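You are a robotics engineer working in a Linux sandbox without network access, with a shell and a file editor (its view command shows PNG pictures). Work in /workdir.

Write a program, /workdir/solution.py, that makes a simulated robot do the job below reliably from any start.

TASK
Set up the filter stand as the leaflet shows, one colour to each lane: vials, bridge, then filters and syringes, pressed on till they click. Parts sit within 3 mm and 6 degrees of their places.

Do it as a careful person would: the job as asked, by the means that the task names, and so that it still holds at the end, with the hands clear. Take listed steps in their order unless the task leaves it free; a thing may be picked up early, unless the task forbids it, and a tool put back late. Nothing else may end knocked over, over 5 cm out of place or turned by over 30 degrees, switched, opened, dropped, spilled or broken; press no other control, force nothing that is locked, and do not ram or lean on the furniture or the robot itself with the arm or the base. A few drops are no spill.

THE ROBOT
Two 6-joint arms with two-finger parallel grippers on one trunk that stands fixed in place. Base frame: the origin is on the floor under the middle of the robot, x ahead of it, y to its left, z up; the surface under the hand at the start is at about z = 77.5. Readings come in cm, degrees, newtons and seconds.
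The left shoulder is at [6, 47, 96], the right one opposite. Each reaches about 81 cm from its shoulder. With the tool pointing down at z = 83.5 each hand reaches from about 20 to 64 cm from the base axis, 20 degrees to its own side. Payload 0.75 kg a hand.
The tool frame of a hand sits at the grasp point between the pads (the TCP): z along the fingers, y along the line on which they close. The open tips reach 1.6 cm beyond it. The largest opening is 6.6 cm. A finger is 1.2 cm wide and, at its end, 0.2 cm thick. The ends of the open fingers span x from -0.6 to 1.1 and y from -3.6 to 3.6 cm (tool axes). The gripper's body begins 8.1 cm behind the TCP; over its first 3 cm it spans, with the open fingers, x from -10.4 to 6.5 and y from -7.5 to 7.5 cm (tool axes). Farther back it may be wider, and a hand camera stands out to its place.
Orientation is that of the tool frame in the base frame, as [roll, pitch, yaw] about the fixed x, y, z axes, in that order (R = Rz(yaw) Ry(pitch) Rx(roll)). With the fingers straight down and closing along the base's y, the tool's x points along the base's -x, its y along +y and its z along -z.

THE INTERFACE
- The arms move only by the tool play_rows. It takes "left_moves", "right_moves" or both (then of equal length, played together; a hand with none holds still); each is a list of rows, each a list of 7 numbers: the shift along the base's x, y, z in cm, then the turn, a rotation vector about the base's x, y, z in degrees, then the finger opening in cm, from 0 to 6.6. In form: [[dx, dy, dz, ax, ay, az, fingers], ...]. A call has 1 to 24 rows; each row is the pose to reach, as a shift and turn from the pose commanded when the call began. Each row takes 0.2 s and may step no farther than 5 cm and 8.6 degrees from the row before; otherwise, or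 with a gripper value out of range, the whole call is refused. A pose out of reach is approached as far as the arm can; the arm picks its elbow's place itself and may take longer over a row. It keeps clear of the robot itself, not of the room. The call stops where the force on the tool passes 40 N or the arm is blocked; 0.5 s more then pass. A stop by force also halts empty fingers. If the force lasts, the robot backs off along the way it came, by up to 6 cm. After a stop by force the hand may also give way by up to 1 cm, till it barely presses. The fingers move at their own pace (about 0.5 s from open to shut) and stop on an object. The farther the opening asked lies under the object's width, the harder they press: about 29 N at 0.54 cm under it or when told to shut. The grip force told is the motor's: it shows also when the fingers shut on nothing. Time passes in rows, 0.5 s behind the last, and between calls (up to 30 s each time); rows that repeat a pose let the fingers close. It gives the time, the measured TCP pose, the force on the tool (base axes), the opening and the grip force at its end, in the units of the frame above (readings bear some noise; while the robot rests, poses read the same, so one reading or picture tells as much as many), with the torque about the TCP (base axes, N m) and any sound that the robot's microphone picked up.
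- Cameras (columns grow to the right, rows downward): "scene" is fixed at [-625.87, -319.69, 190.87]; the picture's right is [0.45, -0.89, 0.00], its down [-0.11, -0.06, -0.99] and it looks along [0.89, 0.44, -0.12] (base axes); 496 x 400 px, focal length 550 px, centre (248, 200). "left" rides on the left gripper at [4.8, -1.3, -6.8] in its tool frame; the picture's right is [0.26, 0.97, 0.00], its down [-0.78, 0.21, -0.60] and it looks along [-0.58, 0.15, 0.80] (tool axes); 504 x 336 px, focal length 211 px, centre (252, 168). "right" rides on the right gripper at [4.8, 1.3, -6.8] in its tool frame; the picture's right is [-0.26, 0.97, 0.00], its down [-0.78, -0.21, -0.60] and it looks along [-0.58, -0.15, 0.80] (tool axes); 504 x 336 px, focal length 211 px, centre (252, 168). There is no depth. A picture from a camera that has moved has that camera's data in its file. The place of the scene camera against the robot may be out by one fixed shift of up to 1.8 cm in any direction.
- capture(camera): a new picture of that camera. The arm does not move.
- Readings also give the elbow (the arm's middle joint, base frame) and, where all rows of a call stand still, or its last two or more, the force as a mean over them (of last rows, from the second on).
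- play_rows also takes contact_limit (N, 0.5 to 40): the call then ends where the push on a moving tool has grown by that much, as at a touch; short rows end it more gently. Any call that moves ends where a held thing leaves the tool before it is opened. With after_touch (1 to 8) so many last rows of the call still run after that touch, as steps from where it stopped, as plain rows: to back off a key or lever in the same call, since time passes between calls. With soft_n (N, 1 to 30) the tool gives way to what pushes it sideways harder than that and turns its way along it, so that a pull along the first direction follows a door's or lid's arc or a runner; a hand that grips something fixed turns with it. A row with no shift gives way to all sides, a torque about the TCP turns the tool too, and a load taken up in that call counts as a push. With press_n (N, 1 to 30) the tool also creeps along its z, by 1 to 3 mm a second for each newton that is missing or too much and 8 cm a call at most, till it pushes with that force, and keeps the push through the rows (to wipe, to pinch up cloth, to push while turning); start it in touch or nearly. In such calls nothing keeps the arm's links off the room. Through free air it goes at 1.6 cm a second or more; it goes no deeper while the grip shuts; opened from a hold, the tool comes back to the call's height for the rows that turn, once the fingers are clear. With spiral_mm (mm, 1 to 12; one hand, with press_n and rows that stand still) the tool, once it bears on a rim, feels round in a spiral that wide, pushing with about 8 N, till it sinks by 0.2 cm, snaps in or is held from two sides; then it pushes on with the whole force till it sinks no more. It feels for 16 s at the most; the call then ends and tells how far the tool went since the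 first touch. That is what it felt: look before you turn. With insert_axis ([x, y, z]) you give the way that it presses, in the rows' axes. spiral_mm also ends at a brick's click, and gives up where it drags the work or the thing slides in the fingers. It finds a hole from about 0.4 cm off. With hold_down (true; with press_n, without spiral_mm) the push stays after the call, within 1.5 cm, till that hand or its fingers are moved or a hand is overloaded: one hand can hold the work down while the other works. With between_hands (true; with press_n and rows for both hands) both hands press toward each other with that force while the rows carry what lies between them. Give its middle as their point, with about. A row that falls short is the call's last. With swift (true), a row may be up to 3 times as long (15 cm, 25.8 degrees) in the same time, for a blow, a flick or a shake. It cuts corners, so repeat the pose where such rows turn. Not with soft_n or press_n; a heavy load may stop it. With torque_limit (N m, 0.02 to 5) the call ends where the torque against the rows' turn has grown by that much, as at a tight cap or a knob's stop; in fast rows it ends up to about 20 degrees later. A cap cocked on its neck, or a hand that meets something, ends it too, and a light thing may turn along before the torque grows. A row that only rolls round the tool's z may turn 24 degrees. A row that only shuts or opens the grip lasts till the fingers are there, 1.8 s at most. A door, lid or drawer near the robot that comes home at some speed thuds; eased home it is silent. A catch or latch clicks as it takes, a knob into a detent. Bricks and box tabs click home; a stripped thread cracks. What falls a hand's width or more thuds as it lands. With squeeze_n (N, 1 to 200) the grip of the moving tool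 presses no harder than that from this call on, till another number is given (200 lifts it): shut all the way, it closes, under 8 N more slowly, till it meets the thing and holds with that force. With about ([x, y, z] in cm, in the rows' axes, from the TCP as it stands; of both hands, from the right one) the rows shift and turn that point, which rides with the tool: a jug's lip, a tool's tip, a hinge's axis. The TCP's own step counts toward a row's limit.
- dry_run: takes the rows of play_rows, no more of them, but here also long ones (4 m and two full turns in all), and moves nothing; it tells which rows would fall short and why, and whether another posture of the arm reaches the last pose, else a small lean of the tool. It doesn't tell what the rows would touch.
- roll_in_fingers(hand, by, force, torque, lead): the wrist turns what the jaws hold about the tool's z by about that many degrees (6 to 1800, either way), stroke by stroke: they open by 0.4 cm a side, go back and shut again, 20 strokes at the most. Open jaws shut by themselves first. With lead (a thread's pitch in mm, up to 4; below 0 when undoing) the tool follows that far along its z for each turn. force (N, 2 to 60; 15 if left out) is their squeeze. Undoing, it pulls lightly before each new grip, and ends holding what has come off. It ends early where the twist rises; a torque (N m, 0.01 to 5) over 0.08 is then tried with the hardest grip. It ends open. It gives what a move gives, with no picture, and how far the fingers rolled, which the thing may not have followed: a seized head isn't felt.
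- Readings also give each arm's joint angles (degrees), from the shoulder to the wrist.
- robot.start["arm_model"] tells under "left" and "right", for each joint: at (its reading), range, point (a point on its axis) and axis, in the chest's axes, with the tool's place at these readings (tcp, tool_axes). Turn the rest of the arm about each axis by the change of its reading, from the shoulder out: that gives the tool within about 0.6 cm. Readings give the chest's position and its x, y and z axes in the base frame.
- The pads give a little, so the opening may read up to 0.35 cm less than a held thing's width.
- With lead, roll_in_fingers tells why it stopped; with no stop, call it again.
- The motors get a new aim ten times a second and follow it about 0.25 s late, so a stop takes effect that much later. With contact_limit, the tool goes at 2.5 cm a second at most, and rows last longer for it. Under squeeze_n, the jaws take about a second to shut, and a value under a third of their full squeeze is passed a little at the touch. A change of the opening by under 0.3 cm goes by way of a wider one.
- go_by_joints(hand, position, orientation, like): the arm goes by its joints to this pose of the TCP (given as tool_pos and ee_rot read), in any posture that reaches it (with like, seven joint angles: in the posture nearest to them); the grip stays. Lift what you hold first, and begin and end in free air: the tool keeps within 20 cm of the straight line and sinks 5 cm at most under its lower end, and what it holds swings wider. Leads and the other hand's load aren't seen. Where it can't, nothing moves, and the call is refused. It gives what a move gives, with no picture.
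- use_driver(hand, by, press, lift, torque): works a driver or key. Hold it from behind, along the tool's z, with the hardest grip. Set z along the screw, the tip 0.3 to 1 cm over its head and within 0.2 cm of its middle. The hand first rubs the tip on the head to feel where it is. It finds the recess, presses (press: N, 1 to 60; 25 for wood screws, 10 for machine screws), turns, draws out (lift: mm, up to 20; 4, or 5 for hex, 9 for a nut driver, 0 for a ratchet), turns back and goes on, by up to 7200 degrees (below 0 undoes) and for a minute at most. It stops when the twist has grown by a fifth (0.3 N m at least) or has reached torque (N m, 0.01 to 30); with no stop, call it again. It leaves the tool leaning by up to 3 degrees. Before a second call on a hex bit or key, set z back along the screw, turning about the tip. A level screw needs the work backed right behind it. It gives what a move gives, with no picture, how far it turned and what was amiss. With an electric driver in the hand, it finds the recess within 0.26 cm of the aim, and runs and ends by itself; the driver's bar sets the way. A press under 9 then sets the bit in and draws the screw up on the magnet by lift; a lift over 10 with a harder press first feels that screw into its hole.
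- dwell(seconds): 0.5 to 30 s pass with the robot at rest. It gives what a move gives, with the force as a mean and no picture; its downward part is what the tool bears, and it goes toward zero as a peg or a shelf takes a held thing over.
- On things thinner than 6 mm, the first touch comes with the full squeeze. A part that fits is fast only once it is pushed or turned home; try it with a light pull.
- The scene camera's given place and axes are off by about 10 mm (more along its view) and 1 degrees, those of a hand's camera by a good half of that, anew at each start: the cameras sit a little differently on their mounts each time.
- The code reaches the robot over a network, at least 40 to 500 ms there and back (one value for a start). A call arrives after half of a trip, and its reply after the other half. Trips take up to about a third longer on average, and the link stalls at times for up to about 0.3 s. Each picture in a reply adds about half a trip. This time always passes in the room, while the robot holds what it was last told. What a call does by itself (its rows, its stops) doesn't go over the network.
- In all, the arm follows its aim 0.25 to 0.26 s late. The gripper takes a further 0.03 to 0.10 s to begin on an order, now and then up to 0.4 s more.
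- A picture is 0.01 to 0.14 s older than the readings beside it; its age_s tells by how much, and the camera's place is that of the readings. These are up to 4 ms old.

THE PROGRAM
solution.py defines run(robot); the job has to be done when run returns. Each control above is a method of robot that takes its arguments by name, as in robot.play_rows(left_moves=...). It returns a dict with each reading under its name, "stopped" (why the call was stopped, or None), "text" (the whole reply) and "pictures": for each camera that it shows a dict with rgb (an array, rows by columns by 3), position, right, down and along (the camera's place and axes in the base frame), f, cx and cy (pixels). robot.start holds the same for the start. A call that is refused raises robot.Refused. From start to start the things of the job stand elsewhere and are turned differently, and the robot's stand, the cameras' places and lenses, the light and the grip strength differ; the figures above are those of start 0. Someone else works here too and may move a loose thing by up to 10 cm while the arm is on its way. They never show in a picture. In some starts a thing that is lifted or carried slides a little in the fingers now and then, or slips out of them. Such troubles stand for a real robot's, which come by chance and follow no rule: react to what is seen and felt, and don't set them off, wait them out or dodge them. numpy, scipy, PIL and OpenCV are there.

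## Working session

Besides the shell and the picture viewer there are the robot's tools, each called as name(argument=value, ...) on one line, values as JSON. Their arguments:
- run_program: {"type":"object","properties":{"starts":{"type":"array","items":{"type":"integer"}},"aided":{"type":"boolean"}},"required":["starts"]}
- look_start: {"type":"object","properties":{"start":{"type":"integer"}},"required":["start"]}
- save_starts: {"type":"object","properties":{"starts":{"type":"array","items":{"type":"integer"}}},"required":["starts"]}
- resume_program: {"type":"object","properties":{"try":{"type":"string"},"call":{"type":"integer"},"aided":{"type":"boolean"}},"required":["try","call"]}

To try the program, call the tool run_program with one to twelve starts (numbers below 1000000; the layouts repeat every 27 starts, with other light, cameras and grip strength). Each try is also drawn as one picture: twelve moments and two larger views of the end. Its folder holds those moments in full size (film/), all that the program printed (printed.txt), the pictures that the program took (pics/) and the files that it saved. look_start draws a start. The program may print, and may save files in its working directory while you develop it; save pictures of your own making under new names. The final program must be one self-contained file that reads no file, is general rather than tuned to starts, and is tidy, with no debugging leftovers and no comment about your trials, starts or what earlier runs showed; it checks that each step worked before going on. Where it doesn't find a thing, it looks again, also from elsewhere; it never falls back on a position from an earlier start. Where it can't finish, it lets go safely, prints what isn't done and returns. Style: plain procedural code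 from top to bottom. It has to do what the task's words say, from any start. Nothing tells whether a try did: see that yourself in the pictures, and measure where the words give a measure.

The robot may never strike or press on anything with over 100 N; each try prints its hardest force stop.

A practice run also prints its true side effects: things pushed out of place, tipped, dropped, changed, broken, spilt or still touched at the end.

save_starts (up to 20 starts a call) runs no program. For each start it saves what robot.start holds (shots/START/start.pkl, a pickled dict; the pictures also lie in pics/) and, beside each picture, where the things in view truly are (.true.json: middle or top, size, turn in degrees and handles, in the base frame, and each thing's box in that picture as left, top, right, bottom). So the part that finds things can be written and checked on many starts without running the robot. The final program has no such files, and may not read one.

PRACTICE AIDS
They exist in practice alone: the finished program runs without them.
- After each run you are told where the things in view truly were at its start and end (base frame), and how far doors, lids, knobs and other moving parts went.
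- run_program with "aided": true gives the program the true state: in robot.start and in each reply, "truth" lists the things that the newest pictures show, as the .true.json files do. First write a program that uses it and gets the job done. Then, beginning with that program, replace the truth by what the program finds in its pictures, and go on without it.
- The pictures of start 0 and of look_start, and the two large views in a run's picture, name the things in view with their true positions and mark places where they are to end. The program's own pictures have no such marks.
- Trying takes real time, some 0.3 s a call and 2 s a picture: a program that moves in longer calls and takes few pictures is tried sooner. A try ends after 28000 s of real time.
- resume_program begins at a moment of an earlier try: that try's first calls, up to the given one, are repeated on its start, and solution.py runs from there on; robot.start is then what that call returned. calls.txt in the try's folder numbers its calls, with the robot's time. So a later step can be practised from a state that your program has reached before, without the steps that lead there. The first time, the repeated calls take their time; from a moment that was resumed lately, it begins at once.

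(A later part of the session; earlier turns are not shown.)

```bash
cd /workdir && cat src/g_job.py
```

```text
# ---------------------------------------------------------------- looking

ROUND = [(23, 44, 104, 0, 12), (27, 28, 108, 8, 20), (24, 16, 104, 0, 0), (33, 3, 106, -48, 10), (37, 12, 105, -12, 14),
         (35, 15, 103, 30, 14), HOME]
SECOND_ROUND = [(30, 62, 106, 10, 10), (40, 45, 108, 0, 10), (44, 25, 110, 0, 12), (39, 7, 108, -25, 20), (20, 12, 104, -70, -8)]
WOBBLE = {'hand': [.02, .02, .02, .3, .3, .3], 'bridge': [.04, .04, .02, .8, .05, .15]}


def capture(h):
    pic = picture(h, ROBOT['it'].capture(camera=h)['pictures'][h])
    ARMS[h].update(q=pic['q'], picture=pic)
    return pic


def look(h, wanted=None):
    """Takes a picture and updates all that shows in it. Tells of each thing: seen, missing (False) or out of sight (None)."""
    pic = capture(h)
    age(pic)
    if 'bridge' in known() and THINGS['bridge']['ends'] < np.inf and THINGS['bridge']['on'] != 'stand':
        tell_lanes(pic)
    if carried(h):
        loosen(carried(h), WOBBLE['hand'])
        notice_slip(pic, carried(h))
    seen, before = dict.fromkeys(NAMES), {name: where(name)[0] for name in known()}
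    names = [name for name in known() if name != 'monitor' and norm(before[name] - camera(pic)[0]) < 55]
    seen.update({name: track(pic, name) for name in names})
    for name in names:
        thing = THINGS[name]
        if seen[name] is False or (name == wanted and not seen[name]):
            seen[name] = ((thing['on'] is None and thing['kind'] in REST and refind(pic, name, 13))
                          or (name not in PARTS and root(name) in SUPPORTS and not seen[root(name)] and retrack(pic, name))
                          or track(pic, name, FAINT))
        thing['misses'] = 0 if seen[name] else thing['misses'] + (seen[name] is False)
    for kind in ('filter', 'syringe'):
        follow_block(kind, before, seen)
    return seen


def park(h):
    return norm(jaw(h)[0] - view_pose(h, HOME)[0]) < 4 or travel(h, view_pose(h, HOME))


def survey():
    """Both hands look over the table from above; the pictures give the things' places and the arms' errors."""
    pics = []
    for h, arm in ARMS.items():
        follow(h, eased(h, [arm['q'], aim(h, *view_pose(h, HOME), arm['cal'])]))
        synchronise(h)
    for h, arm in ARMS.items():
        for view in ROUND:
            follow(h, eased(h, [arm['q'], aim(h, *view_pose(h, view), arm['cal'])]))
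            pics.append(capture(h))
        find_fingers(h, pics[-len(ROUND):])
    begin_belief()
    study(pics)
    for kind in ('filter', 'syringe'):
        place_block(kind)
    place_monitor(pics)
    map_table(pics)
    for pic in pics:
        age(pic)
        for name in known(SUPPORTS[1:]):
            track(pic, name)


def search(name):
    """Looks for a thing from many places, first with the hand that is nearer to where it last was."""
    last, pics = where(name)[0] if name in known() else shoulder('left'), []
    for views in (ROUND, SECOND_ROUND):
        for h in sorted(ARMS, key=lambda h: norm(last - shoulder(h))):
            park(OTHER[h])
            for view in views:
                if travel(h, view_pose(h, view)):
                    if look(h, name)[name]:
                        return True
                    pics.append(ARMS[h]['picture'])
            if recover(name, pics, 130):
                return True
    return recover(name, pics, 45)


# ---------------------------------------------------------------- taking and fitting one part

SEATED = {'vial': [.06, .06, .05, 1.5, 1.5, .01], 'bridge': [.08, .08, .05, 2, .2, .4],
          'filter': [.03, .03, .05, 1, 1, .01], 'syringe': [.05, .05, .05, 1.5, 1.5, .01]}
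SNAPPING = ('filter', 'syringe')
FEEL = [(0, 0), (0, 0), (.15, 0), (-.15, 0), (0, .15), (0, -.15)]


def holding(h):
    return ARMS[h]['opening'] > .4


def draw_back(h, kind):
    start = jaw(h)
    near, far = backed(start, 1, GRIPS[kind]['up'] / 4), backed(start, 4, GRIPS[kind]['up'])
    return follow(h, straight(h, start, near, .5) + straight(h, near, far, 1.5))


def viewpoint(h, target, near, rises, tried):
    """A pose by the given one, and unlike those tried, from which the camera sees the target."""
    arm, now = ARMS[h], ARMS[h]['q']
    opening, level = arm['grip'] or arm['opening'], np.cross(near[1][:, 1], UP)
    worn, scene = outfit(opening, carried(h)), surroundings(h)
    best = -3 * WORST, None
    for back, aside, up, nod in itertools.product((0, 3, 5.5, 8), (0, -3, 3, -7, 7), rises, (0, 12, 24, 36)):
        pose = near[0] - back * level + aside * near[1][:, 1] + up * UP, near[1] @ ry(nod)
        cost = 2 * norm(pose[0] - near[0]) + nod + strain(h, pose)
        cost += 60 * sum(norm(pose_gap(pose, other) / [4, 4, 4, 20, 20, 20]) < 1 for other in tried)
        if -cost > best[0] and min(gaps(h, pose, worn, scene)) > .8:
            arm['q'] = aim(h, *pose, arm['cal'])
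            pic = dict(arm['picture'], q=arm['q'], fingers=fingers(opening, 7.5))
            count = len(viewer(pic, target)(relation(pic, target)[0])[0])
            best = max(best, (min(count - 60, 0) - cost, pose), key=lambda option: option[0])
    arm['q'] = now
    return best[1]


def sight(h, target, near, rises):
    """Looks from up to three places by a pose till the target shows. Gives the names of the things that were seen."""
    tried, seen = [], set()
    while len(tried) < 3 and target not in seen:
        tried.append(viewpoint(h, target, near, rises, tried))
        if tried[-1] is None:
            break
        if travel(h, tried[-1]):
            seen |= {name for name, shown in look(h, root(target)).items() if shown}
    return seen


def unmoved(planned, pose):
    return norm(pose_gap(planned, pose) / [1.8, 1.8, 1.8, 10, 10, 10]) < 1


def grasp(h, name, twist, hold):
    """Shuts the fingers on a thing with this hold, after three looks at it. Gives its pose in them, or None."""
    kind = THINGS[name]['kind']
    grip, planned = GRIPS[kind], applied(where(name), twist, hold['pose'])
    ARMS[h]['grip'] = hold['wide']
    if name not in sight(h, name, backed(planned, 3, 0), (6, 9)) and THINGS[name]['on'] is None:
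        search(name)
        return None
    goal = applied(where(name), twist, hold['pose'])
    if not unmoved(planned, goal) or not travel(h, backed(goal, 4, grip['up'])) or look(h, name)[name] is False:
        return None
    goal = applied(where(name), twist, hold['pose'])
    if not unmoved(planned, goal):
        return None
    near, above = backed(goal, 1, .3 + grip['up'] / 6), backed(goal, 0, .25)
    arrived = follow(h, straight(h, jaw(h), near, 1) + straight(h, near, above, .4))
    look(h, name)
    goal = applied(where(name), twist, hold['pose'])
    if arrived and norm(jaw(h)[0] - backed(goal, 0, .25)[0]) < 1.1:
        centre(h, np.zeros(3), goal[0], .12)
        for _ in range(3):
            if jaw(h)[0][2] - goal[0][2] > .1:
                sink(h, min(.6, jaw(h)[0][2] - goal[0][2]))
        pose = compose(invert(jaw(h)), where(name))
        set_grip(h, 0)
        if holding(h) and abs(ARMS[h]['opening'] - hold['width']) < .55:
            pose[0][1] -= applied(pose, twist, hold['pose'])[0][1]
            return pose
        set_grip(h, hold['wide'])
    draw_back(h, kind)
    return None


def take(h, name, twist, hold):
    pose = grasp(h, name, twist, hold)
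    if pose is not None:
        put(name, h, pose, GRIPPED)
        glide(h, backed(jaw(h), 0, GRIPS[THINGS[name]['kind']]['lift']), .8)
    return pose is not None


def lower(h, name, mouth, depth):
    """Lowers a part into a mouth in small steps, till it snaps in or is so deep in it. Gives False if it sticks."""
    lag, snaps = 0, SOUNDS.count('snap')
    for _ in range(18):
        if where(name)[0][2] > mouth[2] + .1 and lag < .4:
            centre(h, THINGS[name]['pose'][0], mouth, .07)
        z = where(name)[0][2]
        step = np.clip(z - mouth[2] - .2, .25, .6)
        if not sink(h, step):
            return False
        height = where(name)[0][2] - mouth[2]
        fall = z - mouth[2] - height
        lag = 0 if height > 0 and fall > .7 * step else max(0, lag + step - fall)
        if SOUNDS.count('snap') > snaps or height < -depth:
            return True
        if lag > (1.1 if depth > 1 or height > .3 else .8):
            break
    return False


def snap_in(h, name, spot, dip):
    snaps = SOUNDS.count('snap')
    lower(h, name, spot + dip * UP, dip + .6)
    return SOUNDS.count('snap') > snaps


def set_down(h, name, spot, dip, pose):
    """Lowers a part that doesn't snap into its seat, and on till it stands."""
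    if dip and not lower(h, name, spot + dip * UP, .35):
        return False
    glide(h, backed(pose, 0, .15), .3)
    for _ in range(3):
        if where(name)[0][2] - spot[2] > .12:
            sink(h, .2)
    return where(name)[0][2] - spot[2] < .35


def let_go(h, name, place):
    kind, pose = THINGS[name]['kind'], where(name)
    set_grip(h, min(6.6, ARMS[h]['opening'] + GRIPS[kind]['loose'] - GRIPS[kind]['width']))
    if place[0] == seat(name)[0]:
        put(name, *place[:2], SEATED[kind])
    else:
        set_loose(name, pose, np.array([.06, .06, 1, 1, 1, .1]))
    if kind in SNAPPING:
        loosen('bridge', WOBBLE['bridge'])
    draw_back(h, kind)


def fit_part(h, name, place, offsets):
    """Carries the part in the hand to a seat and fits it there. Gives False if it is still held, or lost."""
    kind, (parent, _, dip) = THINGS[name]['kind'], place
    snapping = kind in SNAPPING and parent == seat(name)[0]
    shaded = kind == 'bridge' and parent is None and fallen(place[1])
    level = .15 if snapping else dip
    for offset in offsets:
        twist = best_twist(h, kind, seat_pose(place), invert(THINGS[name]['pose']), GRIPS[kind]['loose'], surroundings(h))[1]
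        if twist is None or not holding(h):
            return False

        def jaws(rise):
            return backed(applied(seat_pose(place), twist, invert(THINGS[name]['pose'])), 0, rise)

        def hover():
            return swung(h, jaws(level), dip + .8 - level)
        planned = hover()
        seen = sight(h, parent, planned, (4, 8) if kind == 'vial' else (1.5, 4)) if parent else set()
        if parent and not seen & {parent, THINGS[parent]['on'], root(parent)}:
            if not holding(h) or root(parent) != 'stand' or not search('stand'):
                return False
        if not holding(h) or not unmoved(planned, hover()) or not travel(h, backed(hover(), 0, 1.3)):
            continue
        glide(h, hover(), .4)
        if not holding(h) or not (shaded or look(h, name)[name] or name in seen) or not unmoved(planned, hover()):
            continue
        if not shaded and norm(pose_gap(jaw(h), hover()) / [.6, .6, .6, 1.2, 1.2, 1.2]) > 1:
            glide(h, hover(), .4)
            look(h, name)
        shift = rz(bearing(jaw(h)[1][:, 1])) @ np.r_[offset, 0]
        spot = seat_pose(place)[0] + shift
        seated = snap_in(h, name, spot, dip) if snapping else set_down(h, name, spot, dip, (jaws(0)[0] + shift, jaws(0)[1]))
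        if seated and holding(h):
            let_go(h, name, place)
            return True
        glide(h, jaws(dip + 1.3), .5)
    return False


def lay_down(h, name):
    """The last resort: lowers whatever the hand still holds till it meets bare table, and opens."""
    above = jaw(h)
    for spot in bare_spots(name)[:12] if holding(h) else []:
        R = tool_rot(bearing(spot[0] - shoulder(h)), 0)
        pose = spot[0] + (.1 - (outfit(ARMS[h]['opening'], name)[1] @ R[2]).min()) * UP, R
        if travel(h, backed(pose, 0, 5)):
            above = jaw(h)
            glide(h, pose, .5)
            break
    THINGS[name].update(on=None, pose=None)
    set_grip(h, min(6.6, max(4, ARMS[h]['opening'] + 2)))
    glide(h, above)


def put_away(h, name):
    """Frees the hand of a part that wouldn't go to its seat."""
    kind, scene = THINGS[name]['kind'], surroundings(h)
    places = (place for place in spare_seats(name)[:80]
              if best_twist(h, kind, seat_pose(place), invert(THINGS[name]['pose']), GRIPS[kind]['loose'], scene)[1] is not None)
    if not any(holding(h) and fit_part(h, name, place, FEEL[:3]) for place in itertools.islice(places, 2)):
        lay_down(h, name)


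def confirm(h, name):
    """Looks whether a part that was let go is where it should be. If it shows nowhere, it counts as lost."""
    if name in known() and not look(h, name)[name] and name not in sight(h, name, jaw(h), (2, 5)) and not search(name):
        THINGS[name].update(on=None, pose=None)


def check_vials():
    """Looks from all round whether the seated vials still stand in their wells. Those that don't count as lost."""
    h = min(ARMS, key=lambda h: norm(where('stand')[0] - shoulder(h)))
    park(OTHER[h])
    looks = [look(h) for view in ROUND if travel(h, view_pose(h, view))]
    for name in known(['vial']):
        votes = [seen[name] for seen in looks]
        THINGS[name]['misses'] = 0
        if THINGS[name]['on'] == 'stand' and votes.count(False) > votes.count(True):
            THINGS[name].update(on=None, pose=None)


def open_joints():
    """How many of the fitted filters and syringes haven't clicked home, or have popped loose since."""
    fitted = [name for name in known(SNAPPING) if THINGS[name]['on'] == seat(name)[0]]
    return len(fitted) - SOUNDS.count('snap') + SOUNDS.count('pop')


def press_again(name):
    """Grips a fitted part and presses it down till a joint clicks."""
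    kind, options = THINGS[name]['kind'], []
    for h in ARMS:
        scene = surroundings(h, name, (view_pose(OTHER[h], HOME), 6.6))
        for hold in [upright_hold(kind, tilt) for tilt in (57, 64, 51, 70)]:
            cost, twist = best_twist(h, kind, where(name), hold['pose'], hold['wide'], scene)
            options.append((cost + .5 * len(options), h, twist, hold))
    cost, h, twist, hold = min(options, key=lambda option: option[0])
    if twist is not None and park(OTHER[h]) and grasp(h, name, twist, hold) is not None:
        for _ in range(4):
            if open_joints() > 0:
                sink(h, .2)
        let_go(h, name, seat(name))


def mend(colours):
    """A filter may pop loose as its syringe clicks in. Presses the parts of these lanes again till all joints hold."""
    for kind, colour in itertools.product(('filter', 'filter', 'syringe', 'filter'), colours):
        if open_joints() > 0 and colour + ' ' + kind not in unfinished(kind):
            press_again(colour + ' ' + kind)


def deliver(name):
    """One carry of a part toward its seat."""
    taken, upset, joints_open = False, fallen(where(name)), open_joints()
    cost, h, twist, k, place = plan_righting(name) if upset else plan_route(name)
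    if h is not None:
        park(OTHER[h])
        taken = take(h, name, twist, ALL_HOLDS[THINGS[name]['kind']][k])
    if not taken or not fit_part(h, name, place, FEEL):
        FAILURES.append((name, h, k))
        upset = True
    if carried(h) and taken:
        put_away(h, name)
    if taken:
        confirm(h, name)
    doubtful = any(THINGS[vial]['misses'] > 2 for vial in known(['vial']) if THINGS[vial]['on'] == 'stand')
    if unfinished('bridge') and (doubtful or (taken and upset and name == 'bridge')):
        check_vials()
    if open_joints() > joints_open:
        mend(name.split()[:1])


def unfinished(kind):
    return [name for name in NAMES if THINGS[name]['kind'] == kind and THINGS[name]['on'] != seat(name)[0]]


def failures(name):
    return sum(failure[0] == name for failure in FAILURES)


def run(robot):
    ROBOT['it'] = robot
    begin(robot.start)
    survey()
    for _ in range(45):
        step = [name for name in known(['bridge']) if THINGS[name]['on'] is None and fallen(where(name))]
        step = step or next(filter(None, map(unfinished, GRIPS)), [])
        names = [name for name in step if failures(name) < 5]
        if not names or failures('stand') > 1:
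            break
        missing = [name for name in ['stand'] + names if name not in known()]
        if not missing:
            tipped = [name for name in names if fallen(where(name))]
            order = tipped + best_order([name for name in names if name not in tipped])
            deliver(min(order, key=lambda name: failures(name) // 2))
        elif not search(missing[0]):
            FAILURES.extend([(missing[0], None, None)] * 3)
    mend(COLOURS)
    for h in ARMS:
        park(h)
    left = [name for kind in GRIPS for name in unfinished(kind)] + ['a joint that popped loose'] * (open_joints() > 0)
    print('Not fitted: ' + ', '.join(left) if left else 'The filter stand is set up.')
```

```bash
cd /workdir && ./mk.sh && tail -50 solution.py && cat src/a_kin.py src/d_move.py
```

```text
    def __getattr__(s, name):
        def f(**kw):
            if len(LOG) > 1500: raise RuntimeError('too many calls')
            try: r = getattr(s.r, name)(**kw)
            except s.r.Refused as e: say('REFUSED', name, e); raise
            LOG.append((name, kw, dict(r)))
            if name != 'capture':
                old = {h: dict(a) for h, a in ARMS.items()}; n0 = len(SOUNDS); note(r); del SOUNDS[n0:]
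                LOG[-1][2]['state'] = {n: where(n) for n in known() if root(n) in ARMS}
                for h in ARMS: ARMS[h].update(old[h])
            if r.get('stopped') or r.get('heard') or 'out of reach' in r['text']: say('   !!', name, r.get('stopped'), r.get('heard'), 'REACH' * ('out of reach' in r['text']))
            return r
        return f
def _traced(fname):
    g = globals()[fname]
    def f(*a, **k):
        t = time.process_time(); say(' ' * _traced.d + fname, *[v for v in a if isinstance(v, (str, float, int))]); _traced.d += 1
        try: r = g(*a, **k)
        finally: _traced.d -= 1
        n = len(TRACE)
        if fname in ('look', 'survey'):
            LOG[-1][2]['belief'] = copy.deepcopy(({n: (t['on'], t['pose']) for n, t in THINGS.items()}, {h: {k: v for k, v in a.items() if k != 'picture'} for h, a in ARMS.items()}, COV.copy(), BARE.copy()))
        out = ''.join(sorted(''.join(w[0] for w in n.split()) + ' ' for n in r)) if isinstance(r, set) else ' '.join(''.join(w[0] for w in n.split()) + '!' * (not v) for n, v in r.items() if v is not None) if isinstance(r, dict) else '' if fname == 'survey' else [v for v in r if isinstance(v, (str, float, int))] if isinstance(r, tuple) else r
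        if TRACE[-1].split()[1] == fname and '->' not in TRACE[-1]: TRACE[-1] += ' -> %s' % (out,)
        else: say(' ' * _traced.d + fname, '->', out)
        return r
    globals()[fname] = f
_traced.d = 0
for _f in 'survey look take fit_part deliver lower set_down snap_in put_away search press_again lay_down'.split():
    if _f in globals() and _f != 'put': _traced(_f)
_travel = travel
def travel(h, pose):
    r = _travel(h, pose)
    if not r: say('   travel FAILED', h, pose[0])
    return r
_take = take
def take(h, name, twist, hold):
    g = applied(where(name), twist, hold['pose']); say('  plan', h, name, 'at', where(name)[0], 'tilt %.0f az %.0f' % (np.degrees(np.arccos(-g[1][2, 2])), bearing(np.cross(g[1][:, 1], UP))))
    return _take(h, name, twist, hold)
_put = put
def put(name, on, pose, sigma):
    if on is None and 'belief' in str([k for r in LOG[:30] for k in r[2]]): say('   put', name, pose[0], 'was', where(name)[0] if THINGS[name]['pose'] is not None else None)
    _put(name, on, pose, sigma)
_run = run
def run(robot):
    try: _run(Spy(robot))
    except Exception: traceback.print_exc(); TRACE.append(traceback.format_exc())
    finally:
        pickle.dump(LOG, open('log.pkl', 'wb')); open('trace.txt', 'w').write('\n'.join(TRACE) + '\n')
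        print('calls', len(LOG), 'cpu %.0f' % time.process_time(), 'heard', [r.get('heard') for n, k, r in LOG if r.get('heard')])
import heapq
import itertools
import re

import numpy as np
import cv2
from scipy.spatial import ConvexHull, cKDTree
from scipy.spatial.transform import Rotation as Rot

SIDE = {'left': 1.0, 'right': -1.0}
UPPER, CRANK, FORE, HAND = 30.0, 5.955, 30.0, 19.975
LONG = float(np.hypot(UPPER, CRANK))
LIMITS = np.array([[-170, 170], [-100, 68], [8, 172], [-168, 168], [-100, 121], [-168, 168]])
TABLE = 77.5
UP = np.array([0.0, 0.0, 1.0])
EYE = np.eye(3)


def rz(a):
    c, s = np.cos(np.radians(a)), np.sin(np.radians(a))
    return np.array([[c, -s, 0], [s, c, 0], [0, 0, 1.0]])


def ry(a):
    c, s = np.cos(np.radians(a)), np.sin(np.radians(a))
    return np.array([[c, 0, s], [0, 1.0, 0], [-s, 0, c]])


def turn(v):
    return cv2.Rodrigues(np.radians(np.asarray(v, float)))[0]


def unturn(R):
    return Rot.from_matrix(R).as_rotvec(degrees=True)


def wrap(a):
    return (a + 180) % 360 - 180


def norm(v):
    return float(np.linalg.norm(v))


def bearing(v):
    return float(np.degrees(np.arctan2(v[1], v[0])))


def shoulder(h):
    return np.array([6.0, 47 * SIDE[h], 96.0])


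def tool_rot(az, tilt):
    """Fingers leaning by tilt from straight down toward the bearing az, closing level."""
    return rz(az) @ ry(-tilt) @ np.diag([-1.0, 1.0, -1.0])


def chain(h, q):
    """TCP, tool axes, and the points and axes of the six joints."""
    s = -SIDE[h]
    R0 = rz(s * q[0])
    R1 = R0 @ ry(q[1])
    R2 = R1 @ ry(q[2])
    R3 = R2 @ rz(s * q[3])
    R = R3 @ ry(q[4]) @ rz(s * q[5])
    base = shoulder(h)
    elbow = base + R1 @ [CRANK, 0, UPPER]
    wrist = elbow + FORE * R2[:, 2]
    points = np.array([base, base, elbow, wrist, wrist, wrist])
    axes = np.array([s * UP, R0[:, 1], R0[:, 1], s * R2[:, 2], R3[:, 1], s * R[:, 2]])
    return wrist + HAND * R[:, 2], R, points, axes


def jacobian(h, q):
    """Shift (cm) and turn (degrees) of the tool for a degree of each joint."""
    p, R, points, axes = chain(h, q)
    return np.vstack([np.radians(np.cross(axes, p - points)).T, axes.T])


def joints(h, p, R):
    s = -SIDE[h]
    w = p - R[:, 2] * HAND - shoulder(h)
    az = bearing(w)
    bend = np.arccos(np.clip((w @ w - LONG ** 2 - FORE ** 2) / (2 * LONG * FORE), -1, 1))
    crank = np.degrees(np.arctan2(CRANK, UPPER))
    q1 = np.degrees(np.arctan2(np.hypot(w[0], w[1]), w[2])
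                    - np.arctan2(FORE * np.sin(bend), LONG + FORE * np.cos(bend))) - crank
    q2 = np.degrees(bend) + crank
    M = (rz(az) @ ry(q1 + q2)).T @ R
    a, c = bearing(M[:, 2]), bearing([-M[2, 0], M[2, 1]])
    b = np.degrees(np.arccos(np.clip(M[2, 2], -1, 1)))
    return np.array([s * az, q1, q2, s * a, b, s * c])


def loads(h, q):
    """How much of the arm's weight bears on each joint."""
    p, R, points, axes = chain(h, q)
    arm = p - 12 * R[:, 2] - points
    return (axes[:, 1] * arm[:, 0] - axes[:, 0] * arm[:, 1]) / [1, 50, 30, 8, 8, 8]


def true_pose(h, q, cal):
    """Where the jaws really are at the joint readings q: offsets, sag, base shift, jaw offset."""
    p, R = chain(h, q + cal[:6] + cal[6:12] * loads(h, q))[:2]
    return p + cal[12:15] + R @ cal[15:18], R @ turn(cal[18:21])


def aim(h, p, R, cal):
    """The joint readings at which the jaws really are at p, R."""
    a, A = p, R
    for _ in range(4):
        q = joints(h, a, A)
        b, B = true_pose(h, q, cal)
        a, A = a + p - b, R @ B.T @ A
    return joints(h, a, A)


# ---------------------------------------------------------------- driving the arms

ROBOT = {}
ARMS = {'left': {}, 'right': {}}
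SOUNDS = []


def read_pose(reply, h):
    return np.array(reply[h + '_tool_pos'], float), Rot.from_euler('xyz', reply[h + '_ee_rot'], degrees=True).as_matrix()


def note(reply):
    for h, arm in ARMS.items():
        arm.update(q=joints(h, *read_pose(reply, h)), opening=reply[h + '_opening'])
    SOUNDS.extend(re.findall('snap|click|pop|thud', str(reply.get('heard'))))


def jaw(h):
    return true_pose(h, ARMS[h]['q'], ARMS[h]['cal'])


def friction(h, q):
    """How far each joint sags from its command, and the half width of the band in which it sticks."""
    p, R, points, axes = chain(h, q)
    reach = norm((p - 12 * R[:, 2] - points[0])[:2]) - 33
    low = np.array([-.2, -.1 + .02 * reach, 0, -.1, -.15, -.1])
    high = np.array([.2, 1.4 + .06 * reach, .85, .1, .25, .1])
    return (low + high) / 2, (high - low) / 2


def between(h, a, b, shift, angle):
    """Joint steps from a to b, none of which moves the tool by more than shift or angle."""
    n = max(1, int(np.ceil(abs(b - a).max() / 12)))
    while True:
        path = [a + (b - a) * k / n for k in range(n + 1)]
        poses = [chain(h, q)[:2] for q in path]
        gaps = np.array([pose_gap(u, v) for u, v in zip(poses, poses[1:])])
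        worst = max(np.linalg.norm(gaps[:, :3], axis=1).max() / shift, np.linalg.norm(gaps[:, 3:], axis=1).max() / angle)
        if worst <= 1:
            return path[1:]
        n = max(n + 1, int(n * worst))


def play(h, commands):
    """Plays joint commands as rows. Gives False if the arm was stopped on its way."""
    arm = ARMS[h]
    path = [q for a, b in zip([arm['command']] + commands, commands) for q in between(h, a, b, 4.8, 8.3)]
    for i in range(0, len(path), 24):
        p0, R0 = chain(h, arm['command'])[:2]
        poses = [chain(h, q)[:2] for q in path[i:i + 24]]
        rows = [[float(v) for v in (*(p - p0), *unturn(R @ R0.T), arm['grip'])] for p, R in poses]
        reply = ROBOT['it'].play_rows(**{h + '_moves': rows})
        note(reply)
        arm['command'] = path[i:i + 24][-1]
        if reply['stopped'] or 'out of reach' in reply['text'] or norm(read_pose(reply, h)[0] - poses[-1][0]) > 9:
            arm.update(command=arm['q'].copy(), lead=np.zeros(6), exact=False)
            return False
    return True


def follow(h, path):
    """Takes the arm through these joint readings, commanding ahead by sag and friction."""
    arm = ARMS[h]
    commands = []
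    for last, q in zip([arm['q']] + path, path):
        arm['lead'] = np.clip(arm['lead'] + (q - last) / .06, -1, 1)
        sag, band = friction(h, q)
        commands.append(q - sag + arm['lead'] * band)
    return play(h, commands + commands[-1:])


def straight(h, start, goal, step):
    """Joint readings along the straight line between two poses of the jaws."""
    gap = pose_gap(start, goal)
    n = int(np.ceil(max(norm(gap[:3]) / step, norm(gap[3:]) / 5, .1)))
    return [aim(h, *nudge(start, gap * k / n), ARMS[h]['cal']) for k in range(1, n + 1)]


def glide(h, goal, step=1.5):
    return follow(h, straight(h, jaw(h), goal, step))


def synchronise(h):
    """Makes the commanded pose known again, which it isn't at the start or after a stop."""
    arm = ARMS[h]
    q = arm['q'] - friction(h, arm['q'])[0]
    p, R = chain(h, q)[:2]
    try:
        reply = ROBOT['it'].go_by_joints(hand=h, position=p.tolist(), like=np.insert(q, 2, 0).tolist(),
                                         orientation=Rot.from_matrix(R).as_euler('xyz', degrees=True).tolist())
    except ROBOT['it'].Refused:
        return
    note(reply)
    arm.update(command=q, lead=np.zeros(6), exact=not reply['stopped'])


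def inch(h, dq, rows=2):
    """A small step of single joints from the last command; the others rest amid their friction."""
    arm = ARMS[h]
    lead = np.where(abs(dq) > .02, np.sign(dq), 0)
    start = arm['command'] + (lead - arm['lead']) * friction(h, arm['q'])[1] * [.8, .85, .58, .8, .8, .8]
    arm['lead'] = lead
    return play(h, [start + dq * k / rows for k in range(1, rows + 1)] + [start + dq])


def levers(h, point):
    """How far a point that rides with the tool goes for a degree of each joint."""
    p, R, points, axes = chain(h, ARMS[h]['q'])
    return np.radians(np.cross(axes, point - points)).T


def centre(h, offset, spot, tolerance):
    """Brings a point given in the jaw frame over a spot, where the shoulder alone will lower it."""
    for _ in range(5):
        p, R = jaw(h)
        point = p + R @ offset
        J = levers(h, point)
        miss = spot - point
        miss = miss[:2] - J[:2, 1] * miss[2] / J[2, 1]
        if norm(miss) < tolerance:
            return True
        A = J[:2, [0, 2]] - np.outer(J[:2, 1], J[2, [0, 2]]) / J[2, 1]
        dq = np.linalg.solve(A.T @ A + .004 * np.eye(2), A.T @ miss)
        dq = np.clip(dq * (abs(dq) * np.linalg.norm(A, axis=0) > .5 * tolerance), -.5, .5) * [.9, .75]
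        if not inch(h, np.array([dq[0], 0, dq[1], 0, 0, 0])):
            break
    return False


def sink(h, depth):
    """Lowers the tool by the shoulder alone, which pushes straight down and not aside."""
    dq = depth / -levers(h, jaw(h)[0])[2, 1]
    return inch(h, np.array([0, dq, 0, 0, 0, 0]), int(np.ceil(depth / .2)))


def swung(h, pose, rise):
    """The pose from which the shoulder alone lowers the jaws by rise to the given one."""
    q = aim(h, *pose, ARMS[h]['cal'])
    return true_pose(h, q - [0, np.degrees(rise / norm((pose[0] - shoulder(h))[:2])), 0, 0, 0, 0], ARMS[h]['cal'])


def set_grip(h, opening):
    ARMS[h]['grip'] = opening
    inch(h, np.zeros(6), 3)
    if opening > 0 and abs(ARMS[h]['opening'] - opening) > .3:
        inch(h, np.zeros(6), 3)
```

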